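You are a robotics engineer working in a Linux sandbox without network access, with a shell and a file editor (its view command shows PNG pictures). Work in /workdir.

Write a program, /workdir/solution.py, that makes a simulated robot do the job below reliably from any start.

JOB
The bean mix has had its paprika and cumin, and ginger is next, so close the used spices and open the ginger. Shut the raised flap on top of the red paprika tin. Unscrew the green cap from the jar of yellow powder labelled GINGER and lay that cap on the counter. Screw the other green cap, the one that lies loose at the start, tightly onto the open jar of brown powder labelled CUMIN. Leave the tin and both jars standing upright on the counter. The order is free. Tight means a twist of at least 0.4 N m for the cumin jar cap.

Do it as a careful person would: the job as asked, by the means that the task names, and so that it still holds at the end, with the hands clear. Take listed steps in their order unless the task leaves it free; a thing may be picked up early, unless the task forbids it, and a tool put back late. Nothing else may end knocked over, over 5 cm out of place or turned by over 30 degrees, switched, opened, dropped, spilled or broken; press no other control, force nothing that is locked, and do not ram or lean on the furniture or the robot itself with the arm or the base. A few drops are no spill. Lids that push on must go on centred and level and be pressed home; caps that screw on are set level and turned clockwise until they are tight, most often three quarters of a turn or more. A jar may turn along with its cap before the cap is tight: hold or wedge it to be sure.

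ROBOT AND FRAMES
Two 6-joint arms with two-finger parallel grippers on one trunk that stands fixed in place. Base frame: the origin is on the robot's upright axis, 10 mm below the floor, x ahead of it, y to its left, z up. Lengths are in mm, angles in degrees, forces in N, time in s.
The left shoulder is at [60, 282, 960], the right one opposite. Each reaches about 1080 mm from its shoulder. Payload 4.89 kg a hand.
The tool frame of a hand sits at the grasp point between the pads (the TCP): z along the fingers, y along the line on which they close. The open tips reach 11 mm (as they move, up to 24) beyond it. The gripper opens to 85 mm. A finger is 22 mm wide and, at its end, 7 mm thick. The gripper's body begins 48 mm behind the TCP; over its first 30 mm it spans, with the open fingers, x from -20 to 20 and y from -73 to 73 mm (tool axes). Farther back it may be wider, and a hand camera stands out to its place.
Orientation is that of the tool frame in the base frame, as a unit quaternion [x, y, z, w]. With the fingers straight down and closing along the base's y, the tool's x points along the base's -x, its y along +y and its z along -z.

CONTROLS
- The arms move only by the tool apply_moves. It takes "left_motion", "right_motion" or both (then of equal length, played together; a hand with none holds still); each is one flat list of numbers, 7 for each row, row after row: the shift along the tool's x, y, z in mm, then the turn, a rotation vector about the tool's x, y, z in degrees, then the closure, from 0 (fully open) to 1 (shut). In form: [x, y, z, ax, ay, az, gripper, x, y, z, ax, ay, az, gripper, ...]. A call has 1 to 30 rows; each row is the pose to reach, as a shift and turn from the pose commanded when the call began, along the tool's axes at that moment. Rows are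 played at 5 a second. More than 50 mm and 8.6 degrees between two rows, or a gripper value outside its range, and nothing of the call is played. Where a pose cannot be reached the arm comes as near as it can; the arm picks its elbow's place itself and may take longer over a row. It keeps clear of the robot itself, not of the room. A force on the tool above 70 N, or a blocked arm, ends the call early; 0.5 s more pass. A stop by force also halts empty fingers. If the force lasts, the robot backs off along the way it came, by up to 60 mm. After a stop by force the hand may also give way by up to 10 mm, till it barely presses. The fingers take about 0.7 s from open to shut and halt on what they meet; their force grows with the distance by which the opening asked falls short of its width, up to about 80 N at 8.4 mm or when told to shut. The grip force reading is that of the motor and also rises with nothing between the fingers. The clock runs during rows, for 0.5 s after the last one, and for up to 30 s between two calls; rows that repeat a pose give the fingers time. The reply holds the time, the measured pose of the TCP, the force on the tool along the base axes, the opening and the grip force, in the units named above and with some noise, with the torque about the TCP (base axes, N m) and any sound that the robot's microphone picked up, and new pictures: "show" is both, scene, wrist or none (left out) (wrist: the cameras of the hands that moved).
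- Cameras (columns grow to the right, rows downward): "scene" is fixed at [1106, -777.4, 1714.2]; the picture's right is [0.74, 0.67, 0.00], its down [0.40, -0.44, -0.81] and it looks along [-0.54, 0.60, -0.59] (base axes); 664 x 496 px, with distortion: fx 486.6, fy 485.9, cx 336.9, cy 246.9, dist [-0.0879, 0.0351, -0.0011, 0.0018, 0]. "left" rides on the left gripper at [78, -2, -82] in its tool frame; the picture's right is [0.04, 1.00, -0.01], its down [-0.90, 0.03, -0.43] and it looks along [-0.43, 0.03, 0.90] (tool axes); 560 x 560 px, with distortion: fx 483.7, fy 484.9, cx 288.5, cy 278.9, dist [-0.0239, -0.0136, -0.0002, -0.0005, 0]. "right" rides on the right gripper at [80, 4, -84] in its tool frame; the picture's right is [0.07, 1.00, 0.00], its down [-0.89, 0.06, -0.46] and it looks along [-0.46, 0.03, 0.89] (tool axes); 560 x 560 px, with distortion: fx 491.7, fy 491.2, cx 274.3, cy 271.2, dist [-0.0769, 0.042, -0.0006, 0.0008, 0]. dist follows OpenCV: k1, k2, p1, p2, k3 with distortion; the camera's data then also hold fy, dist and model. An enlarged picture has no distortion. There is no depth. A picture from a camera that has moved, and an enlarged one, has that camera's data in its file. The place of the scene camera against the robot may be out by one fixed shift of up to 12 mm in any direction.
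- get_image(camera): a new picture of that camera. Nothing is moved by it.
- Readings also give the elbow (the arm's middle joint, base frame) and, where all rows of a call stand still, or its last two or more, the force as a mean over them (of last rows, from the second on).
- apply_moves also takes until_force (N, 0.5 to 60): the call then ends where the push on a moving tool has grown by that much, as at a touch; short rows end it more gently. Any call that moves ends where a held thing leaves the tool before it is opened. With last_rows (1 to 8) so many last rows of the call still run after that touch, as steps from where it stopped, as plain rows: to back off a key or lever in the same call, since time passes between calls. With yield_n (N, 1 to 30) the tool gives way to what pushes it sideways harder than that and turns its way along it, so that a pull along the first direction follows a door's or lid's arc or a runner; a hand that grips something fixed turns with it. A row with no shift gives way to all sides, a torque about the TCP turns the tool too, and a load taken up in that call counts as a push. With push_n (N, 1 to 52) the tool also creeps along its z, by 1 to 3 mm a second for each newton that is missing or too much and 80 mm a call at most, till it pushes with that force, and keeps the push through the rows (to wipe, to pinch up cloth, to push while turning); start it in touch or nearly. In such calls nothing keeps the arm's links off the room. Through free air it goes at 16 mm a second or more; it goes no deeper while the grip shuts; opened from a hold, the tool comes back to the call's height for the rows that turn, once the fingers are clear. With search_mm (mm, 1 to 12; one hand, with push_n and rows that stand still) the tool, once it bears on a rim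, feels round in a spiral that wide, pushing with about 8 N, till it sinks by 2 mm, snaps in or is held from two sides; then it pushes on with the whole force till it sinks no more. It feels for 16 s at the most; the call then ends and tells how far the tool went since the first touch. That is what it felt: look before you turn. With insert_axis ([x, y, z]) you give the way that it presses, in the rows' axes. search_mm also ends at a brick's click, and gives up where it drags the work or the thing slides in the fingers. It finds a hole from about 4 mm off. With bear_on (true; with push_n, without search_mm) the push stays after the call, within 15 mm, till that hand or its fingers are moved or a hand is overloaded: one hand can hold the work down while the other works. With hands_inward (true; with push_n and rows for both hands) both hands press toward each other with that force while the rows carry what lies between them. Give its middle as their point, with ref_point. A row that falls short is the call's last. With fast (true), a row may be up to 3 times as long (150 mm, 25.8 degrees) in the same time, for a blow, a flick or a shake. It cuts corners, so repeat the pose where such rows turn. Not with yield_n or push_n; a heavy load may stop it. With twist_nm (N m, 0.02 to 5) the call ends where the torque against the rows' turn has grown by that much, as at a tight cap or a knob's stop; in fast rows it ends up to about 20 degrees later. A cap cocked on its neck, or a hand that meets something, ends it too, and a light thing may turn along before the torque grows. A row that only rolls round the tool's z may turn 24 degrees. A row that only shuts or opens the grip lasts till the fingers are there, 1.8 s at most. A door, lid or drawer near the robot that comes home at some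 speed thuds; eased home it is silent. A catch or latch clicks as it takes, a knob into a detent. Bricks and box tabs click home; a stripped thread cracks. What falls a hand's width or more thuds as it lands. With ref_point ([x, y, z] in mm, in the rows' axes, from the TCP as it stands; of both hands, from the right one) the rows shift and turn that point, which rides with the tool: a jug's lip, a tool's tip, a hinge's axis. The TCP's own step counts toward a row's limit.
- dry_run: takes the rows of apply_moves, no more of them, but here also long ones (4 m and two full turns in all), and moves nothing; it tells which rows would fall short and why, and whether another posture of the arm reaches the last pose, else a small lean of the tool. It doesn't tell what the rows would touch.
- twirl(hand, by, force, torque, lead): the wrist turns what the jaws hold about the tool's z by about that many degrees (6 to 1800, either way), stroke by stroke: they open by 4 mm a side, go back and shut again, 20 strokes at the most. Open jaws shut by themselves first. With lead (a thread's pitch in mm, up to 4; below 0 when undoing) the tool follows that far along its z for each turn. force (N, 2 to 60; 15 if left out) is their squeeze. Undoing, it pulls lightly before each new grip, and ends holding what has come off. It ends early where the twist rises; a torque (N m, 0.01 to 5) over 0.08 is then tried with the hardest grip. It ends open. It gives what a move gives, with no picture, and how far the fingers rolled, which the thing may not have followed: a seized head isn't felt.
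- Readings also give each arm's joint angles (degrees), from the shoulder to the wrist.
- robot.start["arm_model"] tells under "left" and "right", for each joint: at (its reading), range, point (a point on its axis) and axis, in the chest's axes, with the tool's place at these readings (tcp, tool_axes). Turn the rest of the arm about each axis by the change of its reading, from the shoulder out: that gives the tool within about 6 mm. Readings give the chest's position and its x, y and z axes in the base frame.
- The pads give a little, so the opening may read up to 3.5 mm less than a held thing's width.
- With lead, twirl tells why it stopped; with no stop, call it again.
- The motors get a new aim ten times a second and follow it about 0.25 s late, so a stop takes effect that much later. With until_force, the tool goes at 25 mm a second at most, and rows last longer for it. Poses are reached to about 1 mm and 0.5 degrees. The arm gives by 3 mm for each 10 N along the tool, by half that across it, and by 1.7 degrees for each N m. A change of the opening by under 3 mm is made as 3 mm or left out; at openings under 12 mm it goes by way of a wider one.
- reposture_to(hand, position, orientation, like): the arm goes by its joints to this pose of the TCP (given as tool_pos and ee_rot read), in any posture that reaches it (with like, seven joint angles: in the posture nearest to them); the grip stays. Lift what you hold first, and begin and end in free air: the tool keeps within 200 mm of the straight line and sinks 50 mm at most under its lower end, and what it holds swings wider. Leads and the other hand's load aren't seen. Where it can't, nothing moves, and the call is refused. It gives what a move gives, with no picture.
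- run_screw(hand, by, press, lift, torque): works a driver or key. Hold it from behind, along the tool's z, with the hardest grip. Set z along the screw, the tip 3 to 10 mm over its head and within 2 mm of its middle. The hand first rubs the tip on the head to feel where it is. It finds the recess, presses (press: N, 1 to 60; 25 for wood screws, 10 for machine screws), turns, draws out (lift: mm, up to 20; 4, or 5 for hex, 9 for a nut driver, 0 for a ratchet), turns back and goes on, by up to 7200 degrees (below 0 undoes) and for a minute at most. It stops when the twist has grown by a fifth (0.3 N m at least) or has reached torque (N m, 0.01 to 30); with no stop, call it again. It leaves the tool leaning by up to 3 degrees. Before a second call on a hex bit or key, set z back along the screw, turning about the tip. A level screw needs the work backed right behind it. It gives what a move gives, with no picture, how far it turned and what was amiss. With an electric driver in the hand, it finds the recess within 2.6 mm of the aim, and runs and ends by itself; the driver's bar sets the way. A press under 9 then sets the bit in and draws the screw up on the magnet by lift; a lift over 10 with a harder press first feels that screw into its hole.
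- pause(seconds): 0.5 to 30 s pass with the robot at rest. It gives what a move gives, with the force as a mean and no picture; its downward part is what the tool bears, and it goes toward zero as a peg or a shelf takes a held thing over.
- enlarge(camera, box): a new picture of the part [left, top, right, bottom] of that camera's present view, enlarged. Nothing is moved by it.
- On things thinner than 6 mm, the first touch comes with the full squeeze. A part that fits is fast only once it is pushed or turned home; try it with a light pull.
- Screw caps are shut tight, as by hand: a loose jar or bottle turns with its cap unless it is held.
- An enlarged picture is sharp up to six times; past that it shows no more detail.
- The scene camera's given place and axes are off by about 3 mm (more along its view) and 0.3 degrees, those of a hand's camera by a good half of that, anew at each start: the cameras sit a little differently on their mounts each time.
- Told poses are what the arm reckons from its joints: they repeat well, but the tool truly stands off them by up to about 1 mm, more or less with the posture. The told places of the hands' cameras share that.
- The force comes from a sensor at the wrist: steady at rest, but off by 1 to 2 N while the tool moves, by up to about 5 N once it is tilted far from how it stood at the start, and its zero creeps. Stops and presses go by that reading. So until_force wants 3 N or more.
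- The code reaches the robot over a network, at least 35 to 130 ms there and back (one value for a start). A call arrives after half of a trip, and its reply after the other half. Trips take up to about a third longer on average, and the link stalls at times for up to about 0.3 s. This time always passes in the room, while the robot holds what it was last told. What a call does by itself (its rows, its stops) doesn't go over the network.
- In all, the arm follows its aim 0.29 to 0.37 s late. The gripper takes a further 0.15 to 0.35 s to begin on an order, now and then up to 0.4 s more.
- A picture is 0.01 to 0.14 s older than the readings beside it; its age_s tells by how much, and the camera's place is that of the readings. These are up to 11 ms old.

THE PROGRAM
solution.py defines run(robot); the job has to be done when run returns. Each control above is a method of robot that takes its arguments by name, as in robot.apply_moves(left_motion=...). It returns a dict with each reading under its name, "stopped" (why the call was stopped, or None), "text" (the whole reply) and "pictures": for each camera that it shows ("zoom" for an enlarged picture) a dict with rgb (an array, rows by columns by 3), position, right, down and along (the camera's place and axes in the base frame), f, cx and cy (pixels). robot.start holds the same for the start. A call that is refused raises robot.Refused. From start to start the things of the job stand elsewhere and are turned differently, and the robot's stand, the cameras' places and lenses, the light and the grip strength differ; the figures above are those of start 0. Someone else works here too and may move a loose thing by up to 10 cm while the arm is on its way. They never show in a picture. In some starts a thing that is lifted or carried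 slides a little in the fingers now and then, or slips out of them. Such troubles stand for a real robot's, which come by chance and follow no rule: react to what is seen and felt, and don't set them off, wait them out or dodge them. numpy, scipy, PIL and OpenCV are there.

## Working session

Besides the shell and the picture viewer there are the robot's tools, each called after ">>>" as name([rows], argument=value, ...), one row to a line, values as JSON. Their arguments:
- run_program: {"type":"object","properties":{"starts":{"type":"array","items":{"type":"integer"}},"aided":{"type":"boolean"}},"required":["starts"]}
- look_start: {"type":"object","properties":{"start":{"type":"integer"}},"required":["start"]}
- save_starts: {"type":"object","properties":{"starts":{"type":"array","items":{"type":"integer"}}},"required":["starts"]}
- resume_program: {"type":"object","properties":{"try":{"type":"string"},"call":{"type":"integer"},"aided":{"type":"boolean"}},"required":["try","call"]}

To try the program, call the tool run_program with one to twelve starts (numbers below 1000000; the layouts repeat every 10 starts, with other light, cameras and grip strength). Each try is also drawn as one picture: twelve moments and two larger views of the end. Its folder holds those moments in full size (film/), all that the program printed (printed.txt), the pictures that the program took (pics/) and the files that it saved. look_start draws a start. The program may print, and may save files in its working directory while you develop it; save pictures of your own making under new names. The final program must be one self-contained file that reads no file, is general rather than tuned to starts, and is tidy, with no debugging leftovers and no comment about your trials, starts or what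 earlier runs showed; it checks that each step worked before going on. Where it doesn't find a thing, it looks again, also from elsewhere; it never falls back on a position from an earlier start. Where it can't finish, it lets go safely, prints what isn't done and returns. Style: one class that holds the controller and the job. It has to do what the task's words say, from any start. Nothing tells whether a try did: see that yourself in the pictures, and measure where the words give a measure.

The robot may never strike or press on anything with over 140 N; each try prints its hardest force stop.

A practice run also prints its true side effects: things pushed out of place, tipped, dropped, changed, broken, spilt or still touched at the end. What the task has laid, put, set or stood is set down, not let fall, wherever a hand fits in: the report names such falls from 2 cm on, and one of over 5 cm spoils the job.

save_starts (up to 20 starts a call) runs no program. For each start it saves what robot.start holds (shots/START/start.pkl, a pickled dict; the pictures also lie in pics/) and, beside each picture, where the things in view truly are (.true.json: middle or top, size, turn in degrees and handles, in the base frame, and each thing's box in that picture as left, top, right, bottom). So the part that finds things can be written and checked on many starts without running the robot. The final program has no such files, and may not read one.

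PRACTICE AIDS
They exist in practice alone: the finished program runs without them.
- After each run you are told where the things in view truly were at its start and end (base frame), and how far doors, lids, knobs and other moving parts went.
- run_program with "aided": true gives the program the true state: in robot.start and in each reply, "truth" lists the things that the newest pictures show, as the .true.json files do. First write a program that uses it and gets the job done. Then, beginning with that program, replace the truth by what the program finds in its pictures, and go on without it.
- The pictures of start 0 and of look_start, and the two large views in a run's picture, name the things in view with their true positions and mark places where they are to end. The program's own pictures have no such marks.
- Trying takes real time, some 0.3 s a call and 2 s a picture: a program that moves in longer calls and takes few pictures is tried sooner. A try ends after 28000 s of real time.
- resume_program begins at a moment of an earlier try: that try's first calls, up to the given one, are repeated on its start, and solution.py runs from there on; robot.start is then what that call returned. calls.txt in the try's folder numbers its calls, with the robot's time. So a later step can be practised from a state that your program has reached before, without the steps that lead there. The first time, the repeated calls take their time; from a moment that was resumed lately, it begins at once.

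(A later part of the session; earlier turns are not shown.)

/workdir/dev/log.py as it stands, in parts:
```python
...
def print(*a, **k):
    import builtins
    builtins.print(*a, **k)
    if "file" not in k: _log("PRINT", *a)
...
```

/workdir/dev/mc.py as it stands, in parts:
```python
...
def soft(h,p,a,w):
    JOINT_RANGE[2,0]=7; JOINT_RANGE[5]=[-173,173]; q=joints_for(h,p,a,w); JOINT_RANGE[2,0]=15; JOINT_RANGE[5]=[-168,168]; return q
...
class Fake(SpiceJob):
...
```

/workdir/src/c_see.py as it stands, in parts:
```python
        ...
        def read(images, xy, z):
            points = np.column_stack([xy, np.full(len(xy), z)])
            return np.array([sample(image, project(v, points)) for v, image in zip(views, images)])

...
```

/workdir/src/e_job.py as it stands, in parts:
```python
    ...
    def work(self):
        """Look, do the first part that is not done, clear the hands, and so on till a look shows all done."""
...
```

```bash
cd /workdir && cat src/c_see.py src/d_plan.py
```

```text
    # ------------------------------------------------------------------------------ seeing

    def look(self, hand):
        """A new picture of a hand camera, undistorted, with the hand's own fingers masked."""
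        picture = self.robot.get_image(camera=hand)["pictures"][hand]
        K = np.array([[picture["f"], 0, picture["cx"]], [0, picture.get("fy", picture["f"]), picture["cy"]], [0, 0, 1]])
        shape = picture["rgb"].shape[:2]
        maps = cv2.initUndistortRectifyMap(K, np.array(picture.get("dist", np.zeros(5)), float), None, K,
                                           shape[::-1], cv2.CV_32FC1)
        view = {"hand": hand, "K": K, "seen": np.pad(np.ones(np.subtract(shape, 6), bool), 3),
                "told": (np.array(picture["position"], float),
                         np.array([picture["right"], picture["down"], picture["along"]], float))}
        self.aim(view)
        place, axes = self.pose(hand)
        half = self.width(hand) / 2
        for side in (-1, 1):
            finger = combinations((-13, 12.5), (side * (half - 2), side * (half + 18)), (-40, tip_length(2 * half)))
            view["seen"] &= ~hull(view, project(view, place + finger @ axes.T))
        rgb = cv2.remap(as_float(picture["rgb"]), *maps, cv2.INTER_LINEAR, borderMode=cv2.BORDER_REPLICATE)
        self.balance(view, rgb)
        return view

    def aim(self, view):
        """Give a view its camera pose, corrected for how the camera sits on its mount."""
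        (eye, axes), error = view["told"], self.mount[view["hand"]]
        view["eye"] = eye + error[:3] @ axes
        view["axes"] = Rotation.from_rotvec(error[3:], degrees=True).as_matrix() @ axes

    def balance(self, view, rgb):
        """Give a view its tones (lightness, redness, warmth) against the bare counter."""
        rgb = blur(rgb, 1.0) + 1.0
        inland = self.inland(ground_points(view, self.counter))
        tiles = rgb[(inland > 10) & (inland < 330) & view["seen"]]
        if len(tiles) < 5000:
            tiles = rgb[view["seen"]]
        tiles = tiles[::7]
        tints = tiles / tiles.mean(1, keepdims=True)
        cast = self.cast.setdefault(view["hand"], np.median(tints, 0))
        level = tiles.mean(1)
        unlike = np.linalg.norm(tints - cast, axis=1) + (level < 0.35 * np.percentile(level, 90))
        plain = unlike <= max(0.06, np.percentile(unlike, 10))
        white = np.median(tints[plain], 0) * np.median(level[plain])
        red, green, blue = np.moveaxis(np.log(rgb / white + 0.05).astype(np.float32), -1, 0)
        tone = [(red + green + blue) / 3, blur(red - green, 1.0), blur(green - blue, 1.0)]
        view["tone"] = np.dstack(tone).astype(np.float16)

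    def inland(self, points):
        """How far points lie behind the counter's front edge."""
        ahead, slope = self.edge
        return (points[..., 0] - ahead - slope * points[..., 1]) / np.hypot(1, slope)

    def mark_outlines(self, view):
        """Mark the pixels that surely show a thing, and the faint lines that may be a thing or grout."""
        light, redness, warmth = np.moveaxis(view["tone"], -1, 0)
        inland = self.inland(ground_points(view, self.counter))
        view["tells"] = shrunk(view["seen"], 4) & (inland > 8)
        tinted = np.hypot(blur(redness, 1.5), blur(warmth, 1.5)) > 0.08 + 0.06 * np.clip(-light, 0, 1)
        relief = np.abs(blur(light, 0.8) - blur(light, 2.6))
        bare = (inland < 400) & shrunk(view["tells"] & ~tinted, 12)
        grain, grout = np.percentile(relief[bare], (40, 95)) if bare.sum() > 5000 else (0.005, 0.03)
        view["faint"] = view["tells"] & (relief > max(6 * grain, 0.014))
        view["sure"] = view["tells"] & (tinted | (relief > np.clip(2.3 * grout, 0.03, 0.1)) | (light < -1.1))

    def mark_clutter(self, views):
        """Fill the outlines of things; faint lines that steep and slanted views agree on are grout."""
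        grout = np.ones(MAP_XY.shape[:2], bool)
        for group in by_steepness(views):
            lined, bare = (sum(from_above(v, grown(v[key], 2) & ~v["sure"], self.counter) for v in group)
                           for key in ("faint", "tells"))
            grout &= grown(lined > 0.35 * bare + 0.1, 1)
        for view in views:
            cells = (ground_points(view, self.counter)[..., 1::-1] - [MAP_Y[0], MAP_X[0]]) / CELL
            marks = view["sure"] | view.pop("faint") & (sample(grout, cells) < 0.3)
            parts = ndimage.label(grown(marks, 5))[0] * marks
            hulls = np.zeros_like(marks)
            for part in np.flatnonzero(np.bincount(parts[view["sure"]]) > 25):
                hulls |= hull(view, np.argwhere(parts.T == part))
            view["clutter"] = hulls & bridged(marks & hulls, 34)

    def find_edge(self, views):
        """The counter's front edge: the line where its colour ends, seen from above."""
        views = by_steepness(views)[0]
        seen = sum(from_above(v, v["seen"], self.counter) for v in views)
        tint = sum(from_above(v, np.hypot(v["tone"][..., 1], v["tone"][..., 2]).clip(0, 0.15) * v["seen"],
                              self.counter) for v in views) / np.maximum(seen, 1e-3)
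        step = (np.roll(tint, 2, 0) - np.roll(tint, -2, 0)) * shrunk(seen > 0.9, 3)
        step[:3] = 0
        step, aheads, slopes = blur(step, 1.0), np.arange(615.0, 860.0), np.arange(-0.35, 0.35, 0.004)
        rows = ((aheads[:, None] + slope * MAP_Y - MAP_X[0]) / CELL for slope in slopes)
        scores = np.array([sample(step, np.dstack(np.broadcast_arrays(range(len(MAP_Y)), r))).sum(-1) for r in rows])
        self.edge = (aheads[scores.max(0).argmax()], slopes[scores.max(1).argmax()])

    def calibrate(self, views):
        """Find the counter's height and the cameras' mounts that make the grout lines of all views agree."""
        def lines(view, bare, sigma):
            ridge = blur(view["tone"][..., 0], 2.2 * sigma) - blur(view["tone"][..., 0], sigma)
            return np.tanh(ridge / (1e-3 + 3 * np.abs(ridge[bare]).mean())) * blur(bare, 2.0)

        def read(images, xy, z):
            points = np.column_stack([xy, np.full(len(xy), z)])
            return np.array([sample(image, project(v, points)) for v, image in zip(views, images)])

        def adopt(values):
            self.counter = values[12]
            self.mount = {hand: values[6 * k:6 * k + 6] * MOUNT_PLAY for k, hand in enumerate(HANDS)}
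            for view in views:
                self.aim(view)

        def mismatch(values, ridges, xy, weights):
            adopt(values)
            seen = read(ridges, xy, self.counter)
            return ((seen - (seen * weights).sum(0) / weights.sum(0)))[weights]

        cells = MAP_XY[(self.inland(MAP_XY) > 12) & (MAP_XY[..., 0] < 1120)][::3]
        bare = [shrunk(view["tells"] & ~view["sure"], 8) for view in views]
        values, ridges = np.zeros(13), [None] * len(views)
        for sigma in (3.5, 1.8):
            for k, view in enumerate(views):
                ridges[k] = lines(view, bare[k], sigma)
            if not values.any():
                levels = self.counter + np.arange(-45.0, 46.0, 3.0)
                agreement = [(r.sum(0) ** 2 - (r ** 2).sum(0)).sum() for r in (read(ridges, cells, z) for z in levels)]
                values[12] = levels[np.argmax(agreement)]
            weights = read(bare, cells, values[12]) > 0.99
            useful = (weights.sum(0) >= 3) & (np.abs(read(ridges, cells, values[12]).sum(0)) > 0.15 * weights.sum(0))
            data = (ridges, cells[useful], weights[:, useful])
            prior = np.diag([1.5] * 12 + [0.0])
            for _ in range(6):
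                error = mismatch(values, *data)
                slopes = np.column_stack([mismatch(values + d, *data) - mismatch(values - d, *data)
                                          for d in 0.25 * np.eye(13)]) / 0.5
                trusted = slopes / (1 + (error / 0.4) ** 2)[:, None]
                values = values - np.linalg.solve(trusted.T @ slopes + prior, trusted.T @ error + prior @ values)
            adopt(values)

    def carve(self, views):
        """Heights of all that stands on the counter: the space through which few views saw bare background."""
        heights = np.zeros(MAP_XY.shape[:2], np.float32)
        standing = on_counter = self.inland(MAP_XY) > 12
        for h in MAP_H[MAP_H < TALLEST]:
            steep, steep_votes, slanted, slanted_votes = (
                sum(from_above(v, v[key], self.counter + h) for v in group)
                for group in by_steepness(views) for key in ("tells", "clutter"))
            filled = ((steep_votes + slanted_votes >= 0.66 * (steep + slanted) - 0.01)
                      & (steep_votes >= 0.49 * steep) & (slanted_votes >= 0.49 * slanted))
            standing = standing & filled
            glass = on_counter & filled & (h < 120) & (steep > 0.9) & (slanted > 1.9) & (steep_votes > 0.6 * steep)
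            heights[standing | glass] = h + LAYER / 2
        return heights

    def likeness(self, views):
        """For each thing and each lid that it may show, how well it explains the views in each cell of the map."""
        def pattern(colour, heights, weights, group=views):
            """How much of a colour shows at these heights on circles round each cell, weighted by their radii."""
            shown = seen = 0
            for view in group:
                image = colour_share(view, colour)
                shown += np.mean([from_above(view, image, self.counter + h) for h in heights], axis=0)
                seen += np.mean([from_above(view, view["seen"], self.counter + h) for h in heights], axis=0)
            return sum(weight * ring_mean(shown, r) / (ring_mean(seen, r) + 0.15) for r, weight in weights.items())

        slanted = by_steepness(views)[1]
        yellow, brown, red = (pattern(c, range(8, 72, 4), {0: 1}, slanted) for c in ("yellow", "brown", "red"))
        jars = {"ginger": ramp(yellow - brown, 0.0, 0.15),
                "cumin": ramp(brown - red - yellow - pattern("brown", [55], {55: 1}, slanted), 0.0, 0.15)}
        green_disc = {8: 0.25, 19: 0.75, 36: -1}
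        tops = {"cap": pattern("green", [JAR_HEIGHT + CAP_TIGHT], green_disc),
                "sifter": pattern("cream", [JAR_HEIGHT], {17: 1, 30: -0.5})}
        scores = {(name, kind): jars[name] * tops[kind] for name in jars for kind in tops}
        scores["cap", "cap"] = pattern("green", [CAP_HEIGHT], green_disc)
        body = pattern("red", (10, 30, 50), {22: 1, 70: -1}, slanted)
        scores["tin", "tin"] = pattern("cream", [TIN_HEIGHT], {7: 0.25, 15: 0.75}) * ramp(body, 0.02, 0.2)
        return scores

    def find_things(self, views):
        """Place the jars, the tin and the loose cap, as far as the views show them."""
        near = (self.inland(MAP_XY) > 5) & (MAP_XY[..., 0] < 1150)
        feet = np.column_stack([MAP_XY[near], np.full(near.sum(), self.counter)])
        likeness = {key: scores[near] for key, scores in self.likeness(views).items()}
        before, self.things = self.things, {}
        for (name, kind), scores in sorted(likeness.items(), key=lambda item: -item[1].max()):
            for other in self.things.values():
                scores = scores * (span(feet - other["top"]) > 40)
            if name in self.things or scores.max() < 0.35:
                continue
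            height = {"cap": CAP_HEIGHT, "tin": TIN_HEIGHT}.get(name, JAR_HEIGHT + CAP_TIGHT * (kind == "cap"))
            doubt = 10 if name == "tin" else 3
            pose, (colour, rim, holes) = fit_lid(kind, views, np.append(feet[scores.argmax()] + height * UP, [0, 1]),
                                                 [doubt, doubt, 3, 90, 0.025])
            if colour > 0.45 and rim > 0.12:
                self.things[name] = dict(lid=kind, top=pose[:3], yaw=pose[3], scale=pose[4], open=holes > 0.08)
        if "cap" in self.things:
            self.things["cap"]["open"] = upturned(self.things["cap"], views)
        if "tin" in self.things:
            self.place_flap(views, before.get("tin", self.things["tin"])["yaw"])

    def place_flap(self, views, last_yaw):
        """Note how the tin's flap stands. With the holes covered, only a raised flap tells the tin's ends apart."""
        tin = self.things["tin"]
        yaws = [tin["yaw"]] if tin["open"] else [tin["yaw"], tin["yaw"] + 180]
        (clarity, angle), yaw = max((find_flap({**tin, "yaw": yaw}, views), yaw) for yaw in yaws)
        if tin["open"] or clarity > 0.07:
            tin.update(open=True, angle=angle, yaw=yaw)
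        else:
            tin.update(angle=FLAP_DOWN, yaw=yaw + 180 * round((last_yaw - yaw) / 180))

    def map_clutter(self, views):
        """Note for all space over the counter how far it is from things that are no part of the job."""
        self.mark_clutter(views)
        known = np.zeros(MAP_XY.shape[:2], bool)
        for name in self.things:
            top, radius = self.bulk(name)
            known |= span(MAP_XY - top[:2]) < radius + 10
            outline = top + (radius + 4) * RING
            for view in views:
                view["tells"] &= ~hull(view, project(view, np.vstack([outline, outline * LEVEL + self.counter * UP])))
                view["clutter"] &= view["tells"]
        heights = ndimage.grey_opening(self.carve(views) * ~known, size=3)
        heights[-1] = TALLEST
        self.gaps = gaps_over(heights)

    def survey(self, offset):
        """Look the counter over with both hands, from the listed poses shifted by an offset, and map it."""
        views = []
        for row in SURVEY:
            stops = [survey_joints(np.add(pose, [*offset, 0, 0, 0])) for pose in row]
            for left, right in zip(stops, stops[::-1]):
                self.swing({"left": [left], "right": [right]})
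                views += [self.look(hand) for hand in HANDS]
        self.swing({hand: [REST[1]] for hand in HANDS})
        self.find_edge(views)
        for view in views:
            self.mark_outlines(view)
        self.calibrate(views)
        self.find_edge(views)
        self.find_things(views)
        self.map_clutter(views)

    def confirm(self, name, views):
        """Check in new views that a thing is where it was, with the lid it had; gives its top as they show it."""
        thing = self.things[name]
        expected = np.append(thing["top"], [thing["yaw"], thing["scale"]])
        spread = [2.5, 2.5, 1.5, 3 if name == "tin" else 90, 0.005]
        pose, (colour, rim, _) = fit_lid(thing["lid"], views, expected, spread)
        if colour < 0.3 or rim < 0.2 or np.linalg.norm(pose[:3] - thing["top"]) > 8:
            raise RuntimeError(f"the {name} is not as expected")
        return pose[:3]

    # ------------------------------------------------------------------------------ planning

    def foot(self, name):
        return self.things[name]["top"] * LEVEL + self.counter * UP

    def bulk(self, name):
        """Top and radius of an upright cylinder that holds a thing."""
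        thing = self.things[name]
        if name == "tin":
            return thing["top"] + (33 if thing["open"] else 10) * UP, 36 * thing["scale"]
        return thing["top"], JAR_RADIUS * thing["scale"]

    def distance(self, points, ignore=None):
        """How far points are from all that stands on the counter, one thing of the job left out."""
        cells = (points - [MAP_X[0], MAP_Y[0], self.counter + MAP_H[0]]) / [CELL, CELL, LAYER]
        gaps = ndimage.map_coordinates(self.gaps, np.moveaxis(cells, -1, 0), order=1, mode="nearest")
        for name in self.things.keys() - {ignore}:
            top, radius = self.bulk(name)
            beside, above = np.maximum(span(points - top) - radius, 0), np.maximum(points[..., 2] - top[2], 0)
            gaps = np.minimum(gaps, np.hypot(beside, above))
        return gaps

    def room(self, hand, joints, opening, ignore=None):
        """How much room an arm has at each set of joint angles; none where they are out of reach."""
        sets = joints.reshape(-1, 6)
        reached, room = np.flatnonzero(np.isfinite(sets).all(-1)), np.full(len(sets), -np.inf)
        for batch in np.array_split(reached, len(reached) // 2000 + 1):
            centres, radii = arm_balls(hand, sets[batch], opening, self.lifted.get(hand) == "cap")
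            room[batch] = (self.gaps_of(hand, centres, radii, ignore) - radii).min(-1)
        return room.reshape(joints.shape[:-1])

    def gaps_of(self, hand, centres, radii, ignore):
        """How far the centres of an arm's balls are from the things, the furniture and the other arm at its work."""
        height, inland = centres[..., 2] - self.counter, self.inland(centres)
        counter = np.maximum(height + 3 * (height - radii) + 20, -inland - 40)  # its top is known well: less will do
        cupboards = np.maximum(220 - inland, 470 - height)
        gaps = np.min([self.distance(centres, ignore), counter, cupboards], axis=0)
        other = OTHER[hand]
        if other in self.way_out:
            for centre, radius in zip(*arm_balls(other, self.joints(other), self.width(other))):
                gaps = np.minimum(gaps, np.linalg.norm(centres - centre, axis=-1) - radius)
        return gaps

    def route(self, hand, goal):
        """Joint angles to pass on a short way to the goal that keeps well off everything."""
        start, best = self.joints(hand), (-np.inf, None)
        for sideways in ([0], [0, -60, 60]):
            routes = [[*detour, goal] for detour in itertools.product(*(asides(hand, joints, sideways)
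                                                                        for joints in (start, goal)))]
            paths = [spaced(hand, [start, *route], 8.0) for route in routes]
            for route, path in sorted(zip(routes, paths), key=lambda pair: len(pair[1])):
                room = self.room(hand, path, self.width(hand))
                growth = 1.5 * np.arange(len(path))
                spare = (room - np.minimum(30, np.minimum(room[0] + growth, room[-1] + growth[::-1]))).min()
                if spare > -2:
                    return route
                if spare > best[0] and room.min() >= min(LEAST_ROOM, room[0] - 1, room[-1] - 1):
                    best = spare, route
            if best[1]:
                return best[1]
        raise RuntimeError("there is no free way for the arm")

    def cost_of(self, hand, places, axes, opening, ignore=None):
        """The toll of each of several rows of poses."""
        return toll(self.room(hand, joints_for(hand, places, axes), opening, ignore).min(-1))

    def grip_costs(self, name, hand, grip, feet):
        """For a jar at each of the feet and each azimuth: the costs to take or leave it, carry it past and hold it."""
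        entering, passing, crowding = [], [], []
        free = self.distance(feet + 4 * UP, name) - JAR_RADIUS
        for azimuth in GRIP_AZIMUTHS:
            place, axes = jar_grip_pose(feet, azimuth, grip)
            joints = [joints_for(hand, place - d * axes[:, 2], axes, grip[2]) for d in np.linspace(0, JAR_STANDOFF, 4)]
            raised = joints_for(hand, place + CARRY_HEIGHT * UP, axes, grip[2])
            entering.append(toll(self.room(hand, np.array([*joints, raised]), JAR_OPENING, name).min(0)))
            passing.append(toll(np.minimum(free, self.room(hand, raised, 2 * JAR_RADIUS, name))) / 4)
            crowding.append(toll(span(arm_at(hand, joints[0])[2] - feet[..., None, :]).min(-1) - SPIN_ROOM))
        overhang = 80 * ramp(self.inland(feet), JAR_RADIUS + 12, 10)
        return np.dstack(entering), np.dstack(passing) + overhang[..., None], np.dstack(entering) + np.dstack(crowding)

    def station_costs(self, name, hand, feet):
        """What it costs a hand to turn the cap of a jar at each of the feet."""
        upright = tool_axes(0.0, 90.0, 180.0)
        joints = np.array([joints_for(hand, feet + (JAR_HEIGHT + h) * UP, upright) for h in (10, JAR_HOVER + 4)])
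        spun = np.array([joints * [1, 1, 1, 1, 1, 0] + [0, 0, 0, 0, 0, roll] for roll in range(0, 360, 30)])
        cost = toll(self.room(hand, spun, CAP_OPENING, name).min((0, 1)))
        cost += 60 * ramp(np.nan_to_num(joints[1, ..., 2]), 30, 15) + 60 * ramp(self.inland(feet), 50, 30)
        if name == "cumin" and "cap" in self.things:
            cost += 400 * ramp(span(feet - self.things["cap"]["top"]), 110, 60)
        return cost

    def plan_hold(self, name, holders):
        """How to get a jar held where the other hand can turn its cap, or else nearer to that.

        Gives the hand, its grip, the jar's feet and the hand's azimuths on the way, and whether that ends it.
        """
        ahead, aside = np.arange(-260.0, 81, 10), np.arange(-400.0, 401, 10)
        feet = self.foot(name) + combinations(ahead, aside, [0]).reshape(len(ahead), len(aside), 3)
        here = span(feet - self.foot(name)) == 0
        moved = np.where(here, 0, np.where(self.inland(feet) > JAR_RADIUS + 8, 150, np.inf))
        stations = {hand: self.station_costs(name, OTHER[hand], feet) + moved for hand in holders}
        costs = {(hand, SIDE_GRIP): self.grip_costs(name, hand, SIDE_GRIP, feet) for hand in holders}

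        def plan(hand, grip, ending, final):
            entering, passing, holding = costs.get((hand, grip)) or self.grip_costs(name, hand, grip, feet)
            cost, path = cheapest_path(np.where(here[..., None], entering, np.inf), passing,
                                       (holding if final else entering) + ending[..., None])
            return cost, hand, grip, feet[path[:, 0], path[:, 1]], GRIP_AZIMUTHS[path[:, 2]], final

        plans = [plan(hand, SIDE_GRIP, stations[hand], True) for hand in holders]
        if min(p[0] for p in plans) > 900:
            ready = np.min([stations[hand] + 2 * costs[hand, SIDE_GRIP][2].min(-1) for hand in holders], axis=0)
            plans += [plan(hand, grip, np.where(here, np.inf, ready + extra), False)
                      for hand in HANDS for grip, extra in ((SIDE_GRIP, 500), (STEEP_GRIP, 700))]
        best = min(plans, key=lambda p: p[0])
        if np.isinf(best[0]):
            raise RuntimeError(f"no hand has room to hold the {name}")
        return best[1:]

    def cap_costs(self, hand, feet, azimuth, pitch):
        """What it costs a hand to take or lay a cap at the feet, with these azimuths and pitches."""
        places, axes = cap_grip_pose(feet, azimuth, pitch)
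        ways = places[..., None, :] - np.linspace(0, CAP_STANDOFF, 4)[:, None] * axes[..., None, :, 2]
        return self.cost_of(hand, ways, axes[..., None, :, :], CAP_OPENING, "cap")

    def plan_pick(self, hand, pitches):
        """Cost, azimuth and pitch of the best grip of a hand on the loose cap."""
        azimuth, pitch = combinations(np.arange(0.0, 360, 10), pitches).T
        rolls = joints_for(hand, *cap_grip_pose(self.foot("cap"), azimuth, pitch))[:, 5]
        costs = self.cap_costs(hand, self.foot("cap"), azimuth, pitch)
        costs += 2 * (90 - pitch) + np.abs(np.nan_to_num(rolls)) / 10
        return min(zip(costs, azimuth, pitch))

    def plan_lay(self, hand, pitches=()):
        """A free spot nearby for a cap, and an azimuth at which the hand has room there, also at these pitches."""
        place, axes = self.pose(hand)
        spots = combinations(place[0] + np.arange(-250, 151, 16), place[1] + np.arange(-320, 321, 16), [self.counter])
        handy = [joints_for(h, spots + 100 * UP, tool_axes(0.0, 90.0, 180.0))[:, 0] for h in HANDS]
        spots = spots[(self.inland(spots) > JAR_RADIUS + 10) & np.isfinite(handy).any(0)]
        turns = np.arange(-160, 181, 20)
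        azimuths = azimuth_of(axes[:, 1]) + 90 + turns
        costs = np.max([self.cap_costs(hand, spots[:, None] + 6 * UP, azimuths, pitch)
                        for pitch in (self.pitch(hand), *pitches)], axis=0)
        costs += np.abs(turns) / 10 + (toll(self.distance(spots + 4 * UP) - JAR_RADIUS - 10) + span(spots - place) / 4
                                       + 60 * ramp(self.inland(spots), 70, 30))[:, None]
        if not np.isfinite(costs).any():
            raise RuntimeError("there is no free spot for the cap")
        spot, turn = np.unravel_index(costs.argmin(), costs.shape)
        return spots[spot], azimuths[turn]

    def best_at_tin(self, places, axes, opening, awkward):
        """The hand and the number of the best of several rows of poses at the tin, with the way in and out."""
        ends = places[:, [0, -1]] - FLAP_STANDOFF * axes[:, [0, -1]][..., 2]
        ways = np.hstack([places, ends]), np.hstack([axes, axes[:, [0, -1]]])
        costs = np.array([self.cost_of(hand, *ways, opening, "tin") + awkward for hand in HANDS])
        if np.isinf(costs.min()):
            raise RuntimeError("no hand has room at the flap")
        hand, best = np.unravel_index(costs.argmin(), costs.shape)
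        return HANDS[hand], best

    def plan_fold(self):
        """Hand, opening, places and axes to pinch the flap by its faces or sides and turn it, and its last angle."""
        tin = self.things["tin"]
        across, pitch, roll, beyond = combinations((90, 0), range(35, 146, 5), (0, 180), (0, 6, 12)).T
        last = FLAP_LEANING - beyond
        angles = np.linspace(tin["angle"], last, 12, axis=1)
        axes = swung(tin, angles) @ tool_axes(tin["yaw"] + across, pitch, roll)[:, None]
        places = on_flap(tin, angles, FLAP_LENGTH - 6) - (tip_length(0) - 7) * axes[..., 2]
        hand, best = self.best_at_tin(places, axes, 46, np.abs(pitch - 90) - across + 3 * last - 20 * axes[:, 0, 2, 0])
        return hand, 24 if across[best] else 46, places[best], axes[best], last[best]

    def plan_press(self):
        """Hand, places and axes to lead the leaning flap down by its edge; the last place is on the shut flap."""
        tin = self.things["tin"]
        rake, pitch, roll = combinations(range(-35, 36, 5), range(40, 141, 5), (0, 180)).T
        turns = swung(tin, 90 + rake)
        axes, onward = turns @ tool_axes(tin["yaw"] + 90, pitch, roll), turns @ heading(tin["yaw"])
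        lowest = tip_length(0) * axes[..., 2] - 11 * axes[..., 0] * np.sign(axes[:, 2:, 0].round(3))
        arc = on_flap(tin, np.linspace(tin["angle"], 18, 12)) - (lowest + 3 * onward)[:, None]
        back = on_flap(tin, 0.0, 17) - lowest - 7 * onward * np.where(rake > 0, -1, 1)[:, None]
        places = np.hstack([arc, back[:, None]])
        axes = np.repeat(axes[:, None], places.shape[1], axis=1)
        hand, best = self.best_at_tin(places, axes, 0, 7 * np.abs(rake) + np.abs(pitch - 90) - 20 * axes[:, 0, 2, 0])
        return hand, places[best], axes[best]
```

```bash
cd /workdir && cat src/e_job.py
```

```text
    # ------------------------------------------------------------------------------ handling

    def withdraw(self, hand):
        """Set down what a hand bears, let go, back off and go to rest."""
        if hand in self.lifted and self.grips(hand):
            if self.lifted[hand] == "cap":
                self.lay_cap(hand, *self.plan_lay(hand))
            else:
                self.touch_down(hand, CARRY_HEIGHT + 10)
        self.lifted.pop(hand, None)
        if self.closure[hand] == 1 and self.width(hand) > 0.5:
            self.jaws(hand, self.width(hand) + 16)
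        self.back_off(hand)
        self.travel(hand, REST[1])
        self.jaws(hand, 85)

    def back_off(self, hand):
        if hand in self.way_out:
            place, axes = self.pose(hand)
            self.glide(hand, place - self.way_out.pop(hand) * axes[:, 2])

    def hold_jar(self, name, holders):
        """Get a jar held by one of the holders; gives that hand, or None if the jar was only moved for that."""
        hand, grip, feet, azimuths, final = self.plan_hold(name, holders)
        places, axes = jar_grip_pose(feet, azimuths, grip)
        self.jaws(hand, JAR_OPENING)
        self.travel(hand, joints_for(hand, places[0] - JAR_STANDOFF * axes[0, :, 2], axes[0], grip[2]))
        self.confirm(name, [self.look(hand)])
        self.reach_in(hand, places[0], axes[0])
        self.grasp(hand)
        if len(places) > 1:
            self.carry_jar(hand, name, places + CARRY_HEIGHT * UP, axes)
            self.things[name]["top"] = self.things[name]["top"] + feet[-1] - feet[0]
            if not final:
                return None
            self.jaws(hand, LOOSE_OPENING)
            self.glide(hand, places[-1], axes[-1])
            self.grasp(hand)
        self.confirm(name, [self.look(hand)])
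        return hand

    def carry_jar(self, hand, name, places, axes):
        """Lift a gripped jar to the first of the poses, carry it through them and set it down by feel."""
        self.lifted[hand] = name
        if (self.glide(hand, places[0], step=3.0) or self.follow({hand: (places, axes)})
                or not self.grips(hand) or not self.touch_down(hand, CARRY_HEIGHT + 10)):
            raise RuntimeError(f"the {name} was not brought to its place")
        del self.lifted[hand]

    def hover(self, hand, name):
        """Bring a hand upright over a held jar, rolled so that it has room."""
        thing = self.things[name]
        place = thing["top"] + (JAR_HOVER - CAP_TIGHT * (thing["lid"] == "cap")) * UP
        joints = joints_for(hand, place, tool_axes(np.arange(0.0, 360, 15), 90.0))
        room = self.room(hand, joints, self.width(hand), name)
        costs = np.abs(joints[:, 5] - self.joints(hand)[5]) / 20 - np.minimum(room, 30)
        if np.isnan(costs).all():
            raise RuntimeError(f"the {name} is out of reach")
        self.travel(hand, joints[np.nanargmin(costs)])

    def sight(self, hand, name):
        """Centre a hand over a held jar; in views from three rolls the camera's own errors cancel."""
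        self.jaws(hand, CAP_OPENING)
        self.hover(hand, name)
        views = []
        for spin in np.array([120, 0, -120]) * (1 if self.spin(hand) > 0 else -1):
            self.roll(hand, spin - self.spin(hand))
            views.append(self.look(hand))
        self.things[name]["top"][:2] = self.confirm(name, views)[:2]

    def upright(self, hand):
        """The exactly upright axes nearest to those of a hand."""
        return tool_axes(azimuth_of(self.pose(hand)[1][:, 0]), 90.0)

    def pick_cap(self, hand, pitches):
        """Take the loose cap off the counter; gives the TCP's height over its lower rim."""
        cost, azimuth, pitch = self.plan_pick(hand, pitches)
        if np.isinf(cost):
            raise RuntimeError("there is no room to take the cap")
        place, axes = cap_grip_pose(self.foot("cap"), azimuth, pitch)
        self.jaws(hand, CAP_OPENING)
        self.travel(hand, joints_for(hand, place - CAP_STANDOFF * axes[:, 2], axes))
        place += (self.confirm("cap", [self.look(hand)]) - self.foot("cap")) * LEVEL
        self.reach_in(hand, place, axes)
        if not self.touch_down(hand, 14):
            raise RuntimeError("the counter was not felt beside the cap")
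        place[2] = self.pose(hand)[0][2] + 3.5 + lowest_tip(axes, 2 * JAR_RADIUS) - lowest_tip(axes, CAP_OPENING)
        self.glide(hand, place, axes)
        self.grasp(hand)
        self.lifted[hand] = "cap"
        del self.things["cap"]
        height = self.pose(hand)[0][2] - self.counter
        self.back_off(hand)
        return height

    def lay_cap(self, hand, spot, azimuth, tilt=0.0):
        """Carry the held cap to a spot, tilt it by that much, set it down by feel and let go."""
        place, axes = cap_grip_pose(spot, azimuth, self.pitch(hand) + tilt)
        self.back_off(hand)
        self.travel(hand, joints_for(hand, place - CAP_STANDOFF * axes[:, 2], axes))
        self.way_out[hand] = CAP_STANDOFF
        if not self.glide(hand, place + 8 * UP, axes, step=5.0, until_force=6) and not self.touch_down(hand, 20):
            raise RuntimeError("the counter was not felt under the cap")
        del self.lifted[hand]
        self.jaws(hand, CAP_OPENING)

    def fetch_cap(self):
        """Lay the loose cap where an upright hand gets at it, with its open side down."""
        turn_over = self.things["cap"]["open"]
        hand = min(HANDS, key=lambda h: self.plan_pick(h, SLANTS))
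        self.pick_cap(hand, SLANTS)
        spot, azimuth = self.plan_lay(hand, TIPPING if turn_over else ())
        self.lay_cap(hand, spot, azimuth)
        if turn_over:
            before, after = cap_grip_pose(np.zeros(3), azimuth, [self.pitch(hand), TIPPING[0]])[0]
            self.tip_cap(hand, spot, azimuth, after - before)
            self.tip_cap(hand, spot, azimuth, (CAP_HEIGHT - 2 * after[2]) * heading(azimuth))

    def tip_cap(self, hand, spot, azimuth, shift):
        """Shift the open hand and lean it back, take the cap between its fingers and set it down a quarter turn on."""
        place, pitches = self.pose(hand)[0], np.linspace(self.pitch(hand), TIPPING[0], 20)
        if self.follow({hand: (np.linspace(place, place + shift, 20), tool_axes(azimuth, pitches))}, until_force=15):
            raise RuntimeError("the fingers met something")
        self.grasp(hand)
        self.lifted[hand] = "cap"
        self.lay_cap(hand, spot, azimuth, 90.0)

    def regrip(self, hand, name, level, spin):
        """Let go of a jar's cap, roll to that spin and take it again with the TCP at that level."""
        self.jaws(hand, LOOSE_OPENING)
        self.roll(hand, spin - self.spin(hand))
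        self.glide(hand, np.append(self.things[name]["top"][:2], level), self.upright(hand))
        self.grasp(hand)

    def unscrew(self, hand, name):
        """Unscrew the cap of a held jar and lift it off; gives the TCP's height over its lower rim."""
        jar = self.things[name]
        place = jar["top"] + CAP_GRIP * UP
        self.reach_in(hand, place, self.upright(hand))
        for stroke in range(5):
            self.regrip(hand, name, place[2], 160)
            self.roll(hand, -30, step=4.0, lead=THREAD_PITCH)
            self.roll(hand, -290, step=15.0, lead=THREAD_PITCH)
            place = self.pose(hand)[0]
            if stroke and not self.glide(hand, place + 14 * UP, step=1.5, until_force=10):
                break
            self.glide(hand, place)
        else:
            raise RuntimeError(f"the cap of the {name} does not come off")
        self.lifted[hand] = "cap"
        self.way_out[hand] = 6.0
        jar.update(lid="sifter", top=jar["top"] - CAP_TIGHT * UP)
        if not self.grips(hand):
            raise RuntimeError("the cap slipped out")
        return CAP_GRIP + CAP_HEIGHT

    def seat_cap(self, hand, name, height):
        """Set the held cap level on the thread of a held jar; gives the TCP's level for turning it."""
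        jar = self.things[name]
        seat = jar["top"] + (height - CAP_HEIGHT + CAP_SEATED) * UP
        self.way_out[hand] = 22.0
        touched = (self.glide(hand, seat + 16 * UP, self.upright(hand), step=1.5, until_force=6)
                   or self.touch_down(hand, 25))
        if touched and self.pose(hand)[0][2] > seat[2] + 3:
            self.play({hand: np.zeros((2, 6))}, push_n=10, search_mm=4)
        excess = self.pose(hand)[0][2] - seat[2]
        if not touched or excess > 4 or not self.grips(hand):
            raise RuntimeError("the cap did not go onto the neck")
        del self.lifted[hand]
        jar.update(lid="cap", top=jar["top"] + CAP_TIGHT * UP)
        return seat[2] + np.clip(excess, -2, 2)  # more than that is the cap having slid in the fingers

    def tighten(self, hand, name, level):
        """Turn the seated cap clockwise until the wrist feels that it is tight; gives the twist that it took."""
        turned = 0.0
        for stroke in range(3):
            self.regrip(hand, name, level - THREAD_PITCH * turned / 360, -165)
            idle = self.twist(hand)
            binds = (stroke == 0 and self.roll(hand, 220, step=10.0, lead=THREAD_PITCH, twist_nm=0.3)
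                     or self.roll(hand, 140 - self.spin(hand), step=3.0, lead=THREAD_PITCH, twist_nm=0.3))
            turned += self.spin(hand) + 165
            if binds:
                break
        if turned < LEAST_TURN:
            raise RuntimeError("the cap sits cocked")
        for _ in range(30):
            self.play({hand: np.tile([0, 0, 0, 0, 0, 0.8], (3, 1))})
            twist = abs(self.twist(hand) - idle)
            if twist >= TIGHT:
                return twist
        raise RuntimeError("the cap did not get tight")

    def fold_flap(self):
        """Pinch the upright flap and turn it about its hinge; a push would only slide the light tin away."""
        hand, opening, places, axes, angle = self.plan_fold()
        self.jaws(hand, opening)
        self.travel(hand, joints_for(hand, places[0] - FLAP_STANDOFF * axes[0, :, 2], axes[0]))
        places = places + (self.confirm("tin", [self.look(hand)]) - self.things["tin"]["top"]) / 2
        self.reach_in(hand, places[0], axes[0])
        self.jaws(hand, 0)
        if self.follow({hand: (places, axes)}, until_force=20):
            raise RuntimeError("the flap did not turn")
        self.things["tin"]["angle"] = angle
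        self.jaws(hand, self.width(hand) + 12)
        self.back_off(hand)

    def press_flap(self):
        """Lead the leaning flap down with the fingertips and press it home."""
        hand, places, axes = self.plan_press()
        self.jaws(hand, 0)
        self.travel(hand, joints_for(hand, places[0] - FLAP_STANDOFF * axes[0, :, 2], axes[0]))
        places = places + (self.confirm("tin", [self.look(hand)]) - self.things["tin"]["top"]) * [1, 1, 0.5]
        self.reach_in(hand, places[0] + 5 * UP, axes[0])
        self.heard = ""
        if self.follow({hand: (places[:-1], axes[:-1])}, until_force=15) and "click" not in self.heard:
            raise RuntimeError("the flap did not go down")
        self.glide(hand, places[-2] + 4 * UP, axes[0])
        for force in (15, 35):
            self.glide(hand, places[-1] + 13 * UP, axes[0])
            felt = self.touch_down(hand, 18 + force / 2, force)
            if "click" in self.heard:
                break
            if not felt:
                raise RuntimeError("the flap was not felt")

    # ------------------------------------------------------------------------------ the job

    def need(self, name):
        if name not in self.things:
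            raise RuntimeError(f"the {name} is not in sight")
        return self.things[name]

    def shut_tin(self):
        """Fold the flap till it leans, then press it shut."""
        self.flap_pressed = False
        if self.need("tin")["angle"] > FLAP_LEANING:
            self.fold_flap()
        self.press_flap()
        self.flap_pressed = True

    def close_cumin(self):
        """Screw the loose cap on, or first bring it or the jar within reach; a cap that sits badly is set anew."""
        self.cumin_tight = False
        capped, holders = self.need("cumin")["lid"] == "cap", HANDS
        if not capped:
            cap = self.need("cap")
            holders = [OTHER[hand] for hand in HANDS if np.isfinite(self.plan_pick(hand, [90])[0])]
            if cap["open"] or not holders:
                self.fetch_cap()
                return
        holder = self.hold_jar("cumin", holders)
        if holder is None:
            return
        hand = OTHER[holder]
        self.sight(hand, "cumin")
        height = self.unscrew(hand, "cumin") if capped else self.pick_cap(hand, [90])
        self.hover(hand, "cumin")
        level = self.seat_cap(hand, "cumin", height)
        twist = self.tighten(hand, "cumin", level)
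        self.withdraw(hand)
        self.confirm("cumin", [self.look(holder)])
        self.cumin_tight = True
        print(f"The cumin's cap is tight at {twist:.2f} N m.")

    def open_ginger(self):
        """Unscrew the cap and lay it on the counter, or first bring the jar within reach."""
        if self.need("ginger")["lid"] != "cap":
            raise RuntimeError("the ginger's cap is not in sight")
        holder = self.hold_jar("ginger", HANDS)
        if holder is None:
            return
        hand = OTHER[holder]
        self.sight(hand, "ginger")
        spot = self.plan_lay(hand)
        self.unscrew(hand, "ginger")
        self.lay_cap(hand, *spot)

    def shows(self, name, lid):
        return name in self.things and self.things[name]["lid"] == lid

    def tin_shut(self):
        return self.flap_pressed and self.shows("tin", "tin") and not self.things["tin"]["open"]

    def undone(self):
        """The parts of the job that the last survey does not show done, with the steps that do them."""
        parts = (("shut the paprika tin", self.shut_tin, self.tin_shut()),
                 ("close the cumin jar", self.close_cumin, self.cumin_tight and self.shows("cumin", "cap")),
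                 ("open the ginger jar", self.open_ginger, self.shows("ginger", "sifter") and self.shows("cap", "cap")))
        return {words: step for words, step, done in parts if not done}

    def attempt(self, step, *arguments):
        """Take a step; tells whether it went through."""
        try:
            step(*arguments)
        except (RuntimeError, ValueError, self.robot.Refused) as trouble:
            print(f"{step.__name__}: {trouble}")
            return False
        return True

    def clear_hands(self):
        """Withdraw both hands, last the one that holds a jar; tells whether they got to rest."""
        hands = sorted(HANDS, key=lambda hand: -self.joints(hand)[4])
        return all([self.attempt(self.withdraw, hand) or self.attempt(self.withdraw, hand) for hand in hands])

    def work(self):
        """Look, do the first part that is not done, clear the hands, and so on till a look shows all done."""
        tries = collections.Counter()
        for offset in itertools.cycle(SURVEY_OFFSETS):
            surveyed = self.attempt(self.survey, offset)
            steps = [step for step in self.undone().values() if tries[step] < MOST_TRIES]
            if not steps:
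                break
            tries[steps[0]] += 1
            if surveyed:
                self.attempt(steps[0])
            if not self.clear_hands():
                break
        print("Not done: " + ", ".join(self.undone()) if self.undone() else "All done.")


def run(robot):
    SpiceJob(robot).work()
```

```bash
cd /workdir && cat dev/mc.py; cat dev/x9.py; cat dev/log.py; cat dev/ed.py
```

```text
import glob,pickle,sys,copy,time,os
os.environ['OMP_NUM_THREADS']=os.environ['OPENBLAS_NUM_THREADS']='1'
exec(''.join(open('/workdir/src/'+n+'.py').read() for n in ('a_head','b_ctl','c_see','d_plan','e_job')))
cv2.setNumThreads(1)
def soft(h,p,a,w):
    JOINT_RANGE[2,0]=7; JOINT_RANGE[5]=[-173,173]; q=joints_for(h,p,a,w); JOINT_RANGE[2,0]=15; JOINT_RANGE[5]=[-168,168]; return q
MAPS=[pickle.load(open(sorted(glob.glob(f'/workdir/runs/016_start{s}/map*.pkl'))[0],'rb')) for s in (50,51,52,53,54,55,56,57,58,49)]
def frame(m):
    a=-np.degrees(np.arctan(m['edge'][1])); return m['things']['cap']['top']*LEVEL-106*heading(a),a
def layout(seed):
    r=np.random.default_rng(seed); m=MAPS[seed%10]; o0,a0=frame(m)
    slope=r.uniform(-0.125,0.125); ahead=r.uniform(700,795); a=-np.degrees(np.arctan(slope))
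    o=np.array([ahead,0,0])+heading(a+90)*(205-500*slope+r.uniform(-45,45))
    R=Rotation.from_euler('z',a0-a,degrees=True).as_matrix()[:2,:2]
    src=(MAP_XY-o[:2])@R.T+o0[:2]
    H0=m['H'].copy(); H0[-1]=H0[-2]
    H=ndimage.map_coordinates(H0,np.moveaxis((src-[MAP_X[0],MAP_Y[0]])/CELL,-1,0),order=0); H[-1]=TALLEST
    c=r.uniform(892,910); gaps=gaps_over(H)
    at=lambda i,u:o+i*heading(a)+u*heading(a+90)
    gap=lambda p:gaps[int((p[0]-MAP_X[0])/CELL),int((p[1]-MAP_Y[0])/CELL),0]
    while True:
        t=at(r.uniform(128,160),r.uniform(-445,-412)); g=at(r.uniform(25,212),r.uniform(-340,-110)); k=at(r.uniform(25,212),r.uniform(-250,-5)); p=at(106,0)
        if seed>=1000:
            p=at(r.uniform(30,206),r.uniform(-200,100))
            if gap(p)<45 or span(p-g)<55: continue
        if min(span(g-k),span(g-t),span(k-t))>80 and span(k-p)>65 and gap(t)>50 and min(gap(g),gap(k))>float(os.environ.get('GAP',60)): break
    th=dict(ginger=dict(lid='cap',top=g+(c+104.2)*UP),cumin=dict(lid='sifter',top=k+(c+101)*UP),cap=dict(lid='cap',top=p+(c+15.5)*UP),tin=dict(lid='tin',top=t+(c+85)*UP))
    for v in th.values(): v.update(yaw=0.,scale=1.,open=False)
    th['cap']['open']=seed>=1000 and seed//10%2==0
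    th['tin'].update(yaw=r.uniform(35,150),open=True,angle=r.uniform(66,106))
    return dict(things=th,counter=c,edge=(ahead,slope),gaps=gaps,H=H)
class Rb:
    start={}
    class Refused(Exception): pass
class Fake(SpiceJob):
    def __init__(s,seed):
        super().__init__(Rb); s.L=layout(seed); s.q={h:REST[1].copy() for h in HANDS}; s.w={h:85. for h in HANDS}
        s.things=copy.deepcopy(s.L['things']); s.counter=s.L['counter']; s.edge=s.L['edge']; s.gaps=s.L['gaps']; s.r=np.random.default_rng(seed); s.notes=[]; s.laid=None; s.flip=180*s.things['cap']['open']
    def pose(s,h): return arm_at(h,s.q[h])[:2]
    def joints(s,h): return s.q[h].copy()
    def width(s,h): return s.w[h]
    def play(s,*a,**k): return None
    def call(s,control,hand,like,**k): s.q[hand]=np.delete(like,2)
    def swing(s,routes,step=0):
        for h,r in routes.items():
            assert np.isfinite(r).all(); s.q[h]=np.array(r[-1])
    def follow(s,paths,**k):
        for h,(p,a) in paths.items():
            q=soft(h,p,a,np.sign(s.q[h][4]))
            if not np.isfinite(q).all(): raise RuntimeError('UNREACHABLE in '+sys._getframe(2).f_code.co_name+'/'+sys._getframe(3).f_code.co_name)
            s.q[h]=q[-1]
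    def jaws(s,h,o): s.closure[h]=1-o/85; s.w[h]=o
    def grasp(s,h): s.closure[h]=1; s.w[h]=46.
    def roll(s,h,by,**k): s.q[h][5]-=MIRROR[h][1]*by
    def touch_down(s,h,depth,force=0):
        d=dict(carry_jar=CARRY_HEIGHT,withdraw=CARRY_HEIGHT,pick_cap=6,lay_cap=8,seat_cap=16,press_flap=13)[sys._getframe(1).f_code.co_name]
        s.glide(h,s.pose(h)[0]-d*UP); s.heard='click'; return True
    def look(s,h): return None
    def confirm(s,n,v): return s.things[n]['top'].copy()
    def tighten(s,h,n,l): s.q[h][5]=-MIRROR[h][1]*107; return 0.7
    def lay_cap(s,h,p,a,tilt=0):
        super().lay_cap(h,p,a,tilt); s.flip=(s.flip+tilt)%360; s.laid=dict(lid='cap',top=p*LEVEL+(s.counter+15.5)*UP,yaw=0.,scale=1.,open=s.flip!=0)
    def press_flap(s):
        super().press_flap(); s.things['tin'].update(open=False,angle=20.)
    def plan_hold(s,n,hs):
        r=super().plan_hold(n,hs)
        if not r[-1]: s.notes.append('move '+n)
        return r
    def survey(s,o):
        if s.laid: s.things['cap'],s.laid=s.laid,None
        for t in s.things.values(): t['top']=t['top']+s.r.normal(size=3)*[.8,.8,0]
def print_(*a): OUT.append(' '.join(map(str,a)))
if __name__=='__main__':
    import builtins
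    for seed in eval(sys.argv[1]):
        OUT=[]; print=print_; j=Fake(seed); t=time.time(); j.work(); print=builtins.print
        c=collections.Counter(o for o in OUT[:-1]+j.notes if 'tight at' not in o)
        print(seed,OUT[-1],dict(c),flush=True)

# ---- experiment: wrong beliefs and a forced drop
_sv1, _swing1 = SpiceJob.survey, SpiceJob.swing
_todo = {"shut the paprika tin": ["tin"], "close the cumin jar": ["cumin", "cap"], "open the ginger jar": ["ginger"]}
_R = []; _drop = [1]
def survey(self, offset):
    _sv1(self, offset)
    if not _R: _R.append(np.random.default_rng(int(self.robot.start["pictures"]["left"]["cx"] * 1000)))
    nxt = list(self.undone())[:1]
    if nxt and _todo[nxt[0]] and _todo[nxt[0]][0] in self.things:
        name = _todo[nxt[0]].pop(0); t = self.things[name]
        for _ in range(200):
            d = heading(_R[0].uniform(0, 360)) * _R[0].uniform(15, 100)
            p = (t["top"] + d) * LEVEL + (self.counter + 4) * UP
            if self.inland(p) > 45 and self.distance(p[None], name)[0] > 60: break
        t["top"] = t["top"] + d
        print("FAKE", name, d[:2].round())
def swing(self, routes, step=40.0):
    for hand in routes:
        if self.lifted.get(hand) == "cap" and _drop:
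            _drop.pop()
            path = spaced(hand, [self.joints(hand), *routes[hand]], step)
            k = _R[0].integers(1, max(2, len(path) - 4))
            self.follow({hand: arm_at(hand, path[1:k + 1])[:2]})
            print("DROP from", round(self.pose(hand)[0][2] - 25 - self.counter))
            self.jaws(hand, 56); self.jaws(hand, 0)
            raise RuntimeError("dropped")
    _swing1(self, routes, step)
SpiceJob.survey, SpiceJob.swing = survey, swing


# ---- dev logging
import sys as _sys, pickle as _pk, time as _time
np.set_printoptions(precision=1, suppress=True, linewidth=220)
_LOG = open("log.txt", "w"); _SH = []
def _log(*a): print(*a, file=_LOG, flush=True)
def _stack():
    f, n = _sys._getframe(2), []
    while f and f.f_code.co_name not in ("attempt", "work", "run"):
        if not f.f_code.co_name.startswith(("_", "<")): n.append(f.f_code.co_name)
        f = f.f_back
    return "/".join(x for x in n[::-1] if x not in ("play", "follow"))
_call0, _look0, _fit0, _survey0, _hold0, _att0 = SpiceJob.call, SpiceJob.look, fit_lid, SpiceJob.survey, SpiceJob.plan_hold, SpiceJob.attempt
_N = [0]
def _call(self, control, **kw):
    r = _call0(self, control, **kw); n = self.now; st = _stack(); _N[0] += 1
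    ex = [l for l in n["text"].split("\n") if l and not l.startswith(("left_", "right_", "chest", "time_s", "left joints", "right joints"))]
    for h in HANDS:
        if (h + "_motion" in kw or kw.get("hand") == h) and ("survey" not in st or r):
            _log(f"{_N[0]:3d} {n['time_s']:6.1f} {st} {h[0]}", n[h + "_tool_pos"], "F", n[h + "_contact_force"], "Tz", n[h + "_torque"][2], "w", n[h + "_grip_width"], "q6", n[h + "_joint angles"][6], " | ".join(ex)[:260].replace("the force on the tool changed by as much as was asked","FORCE"))
    return r
def _look(self, hand):
    v = _look0(self, hand); _N[0] += 1; v["n"] = _N[0]
    if True:
        _SH.append({**{k: v[k] for k in ("hand", "K", "told", "eye", "axes", "n")}, "tag": _stack(), "pose": self.pose(hand), "width": self.width(hand),
                "other": self.pose(OTHER[hand]), "counter": self.counter, "edge": self.edge, "cast": dict(self.cast), "things": _pk.loads(_pk.dumps(self.things))})
    return v
def fit_lid(kind, views, pose, spread, *a, **k):
    p, e = _fit0(kind, views, pose, spread, *a, **k)
    _log("      fit", _stack(), kind, [v.get("n") for v in views][:3], "at", p[:4], "shift", (p - pose)[:3], "scale %.3f" % p[4], "ev", [round(float(x), 2) for x in e])
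    return p, e
def survey(self, offset):
    t = _time.time(); _survey0(self, offset)
    _log("SURVEY", _N[0], self.now["time_s"], "counter %.1f" % self.counter, "edge %.0f %.3f" % self.edge, {k: v["lid"] for k, v in self.things.items()}, "real %.0f" % (_time.time() - t))
    H = (self.gaps == 0).sum(-1) * LAYER
    _pk.dump(dict(H=H.astype(np.float32), things=self.things, counter=self.counter, edge=self.edge), open("map%03d.pkl" % _N[0], "wb"))
def _hold(self, name, holders):
    t = _time.time(); r = _hold0(self, name, holders)
    _log("PLAN", name, r[0], r[1], r[2][0], r[3][0], "->", r[2][-1], r[3][-1], len(r[3]), r[4], "real %.0f" % (_time.time() - t))
    return r
def print(*a, **k):
    import builtins
    builtins.print(*a, **k)
    if "file" not in k: _log("PRINT", *a)
SpiceJob.call, SpiceJob.look, SpiceJob.survey, SpiceJob.plan_hold = _call, _look, survey, _hold
def run(robot):
    try: SpiceJob(robot).work()
    finally:
        import resource
        _pk.dump(_SH, open("views.pkl", "wb")); _log("MAXRSS", resource.getrusage(0).ru_maxrss >> 10, "cpu", round(_time.process_time()))
A,B,C,D,E=('/workdir/src/'+n+'.py' for n in ('a_head','b_ctl','c_see','d_plan','e_job'))
def sub(f,a,b):
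    s=open(f).read(); assert s.count(a)==1,(f,s.count(a),a); open(f,'w').write(s.replace(a,b))
def between(f,a,b,new):
    s=open(f).read(); i=s.index(a); k=s.index(b,i) if b else len(s); open(f,'w').write(s[:i]+new+s[k:])
```

```bash
cd /workdir && cat > dev/t23.py <<'EOF'
import sys
sys.argv=['x','[]']
exec(open('/workdir/dev/mc.py').read())
np.set_printoptions(precision=1,suppress=True,linewidth=200)
f0=Fake.follow
def follow(s,paths,**k):
    for h,(p,a) in paths.items():
        q=soft(h,p,a,np.sign(s.q[h][4]))
        if not np.isfinite(q).all():
            print(h,'now',s.q[h]); print(q); print(p[[0,-1]]); raise SystemExit
        s.q[h]=q[-1]
Fake.follow=follow
for seed in (1000,1003,1063):
    try: Fake(seed).work()
    except SystemExit: pass
EOF
python dev/t23.py
```

```text
left now [-14.7  64.2  26.2  60.8  54.4  45.6]
[[-15.   65.   23.8  59.   54.6  45.3]
 [-15.3  65.9  21.1  57.   54.7  45. ]
 [-15.5  67.1  17.9  54.9  54.9  44.7]
 [-15.8  68.7  14.   52.3  55.   44.4]
 [-16.1  71.1   8.3  48.8  55.2  44.1]
 [  nan   nan   nan   nan   nan   nan]]
[[870.6 352.6 927. ]
 [879.7 377.5 953.5]]
right now [-7.1 61.8 28.3 53.9 61.2 33.3]
[[-7.3 62.9 25.4 52.  61.4 33.1]
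 [-7.6 64.1 22.2 49.8 61.5 32.9]
 [-7.8 65.6 18.4 47.4 61.6 32.7]
 [-8.  67.7 13.5 44.5 61.8 32.4]
 [ nan  nan  nan  nan  nan  nan]
 [ nan  nan  nan  nan  nan  nan]]
[[ 810.7 -264.3  935.2]
 [ 827.7 -284.6  961.8]]
left now [-4.7 64.4 25.4 67.1 50.  56.9]
[[-5.1 65.  23.4 65.4 50.2 56.5]
 [-5.4 65.7 21.2 63.7 50.3 56.1]
 [-5.7 66.5 18.8 61.8 50.4 55.8]
 [-6.  67.5 15.8 59.7 50.5 55.4]
 [-6.3 68.9 12.2 57.2 50.7 55. ]
 [ nan  nan  nan  nan  nan  nan]]
[[878.9 202.2 940.5]
 [888.  227.1 967. ]]
```

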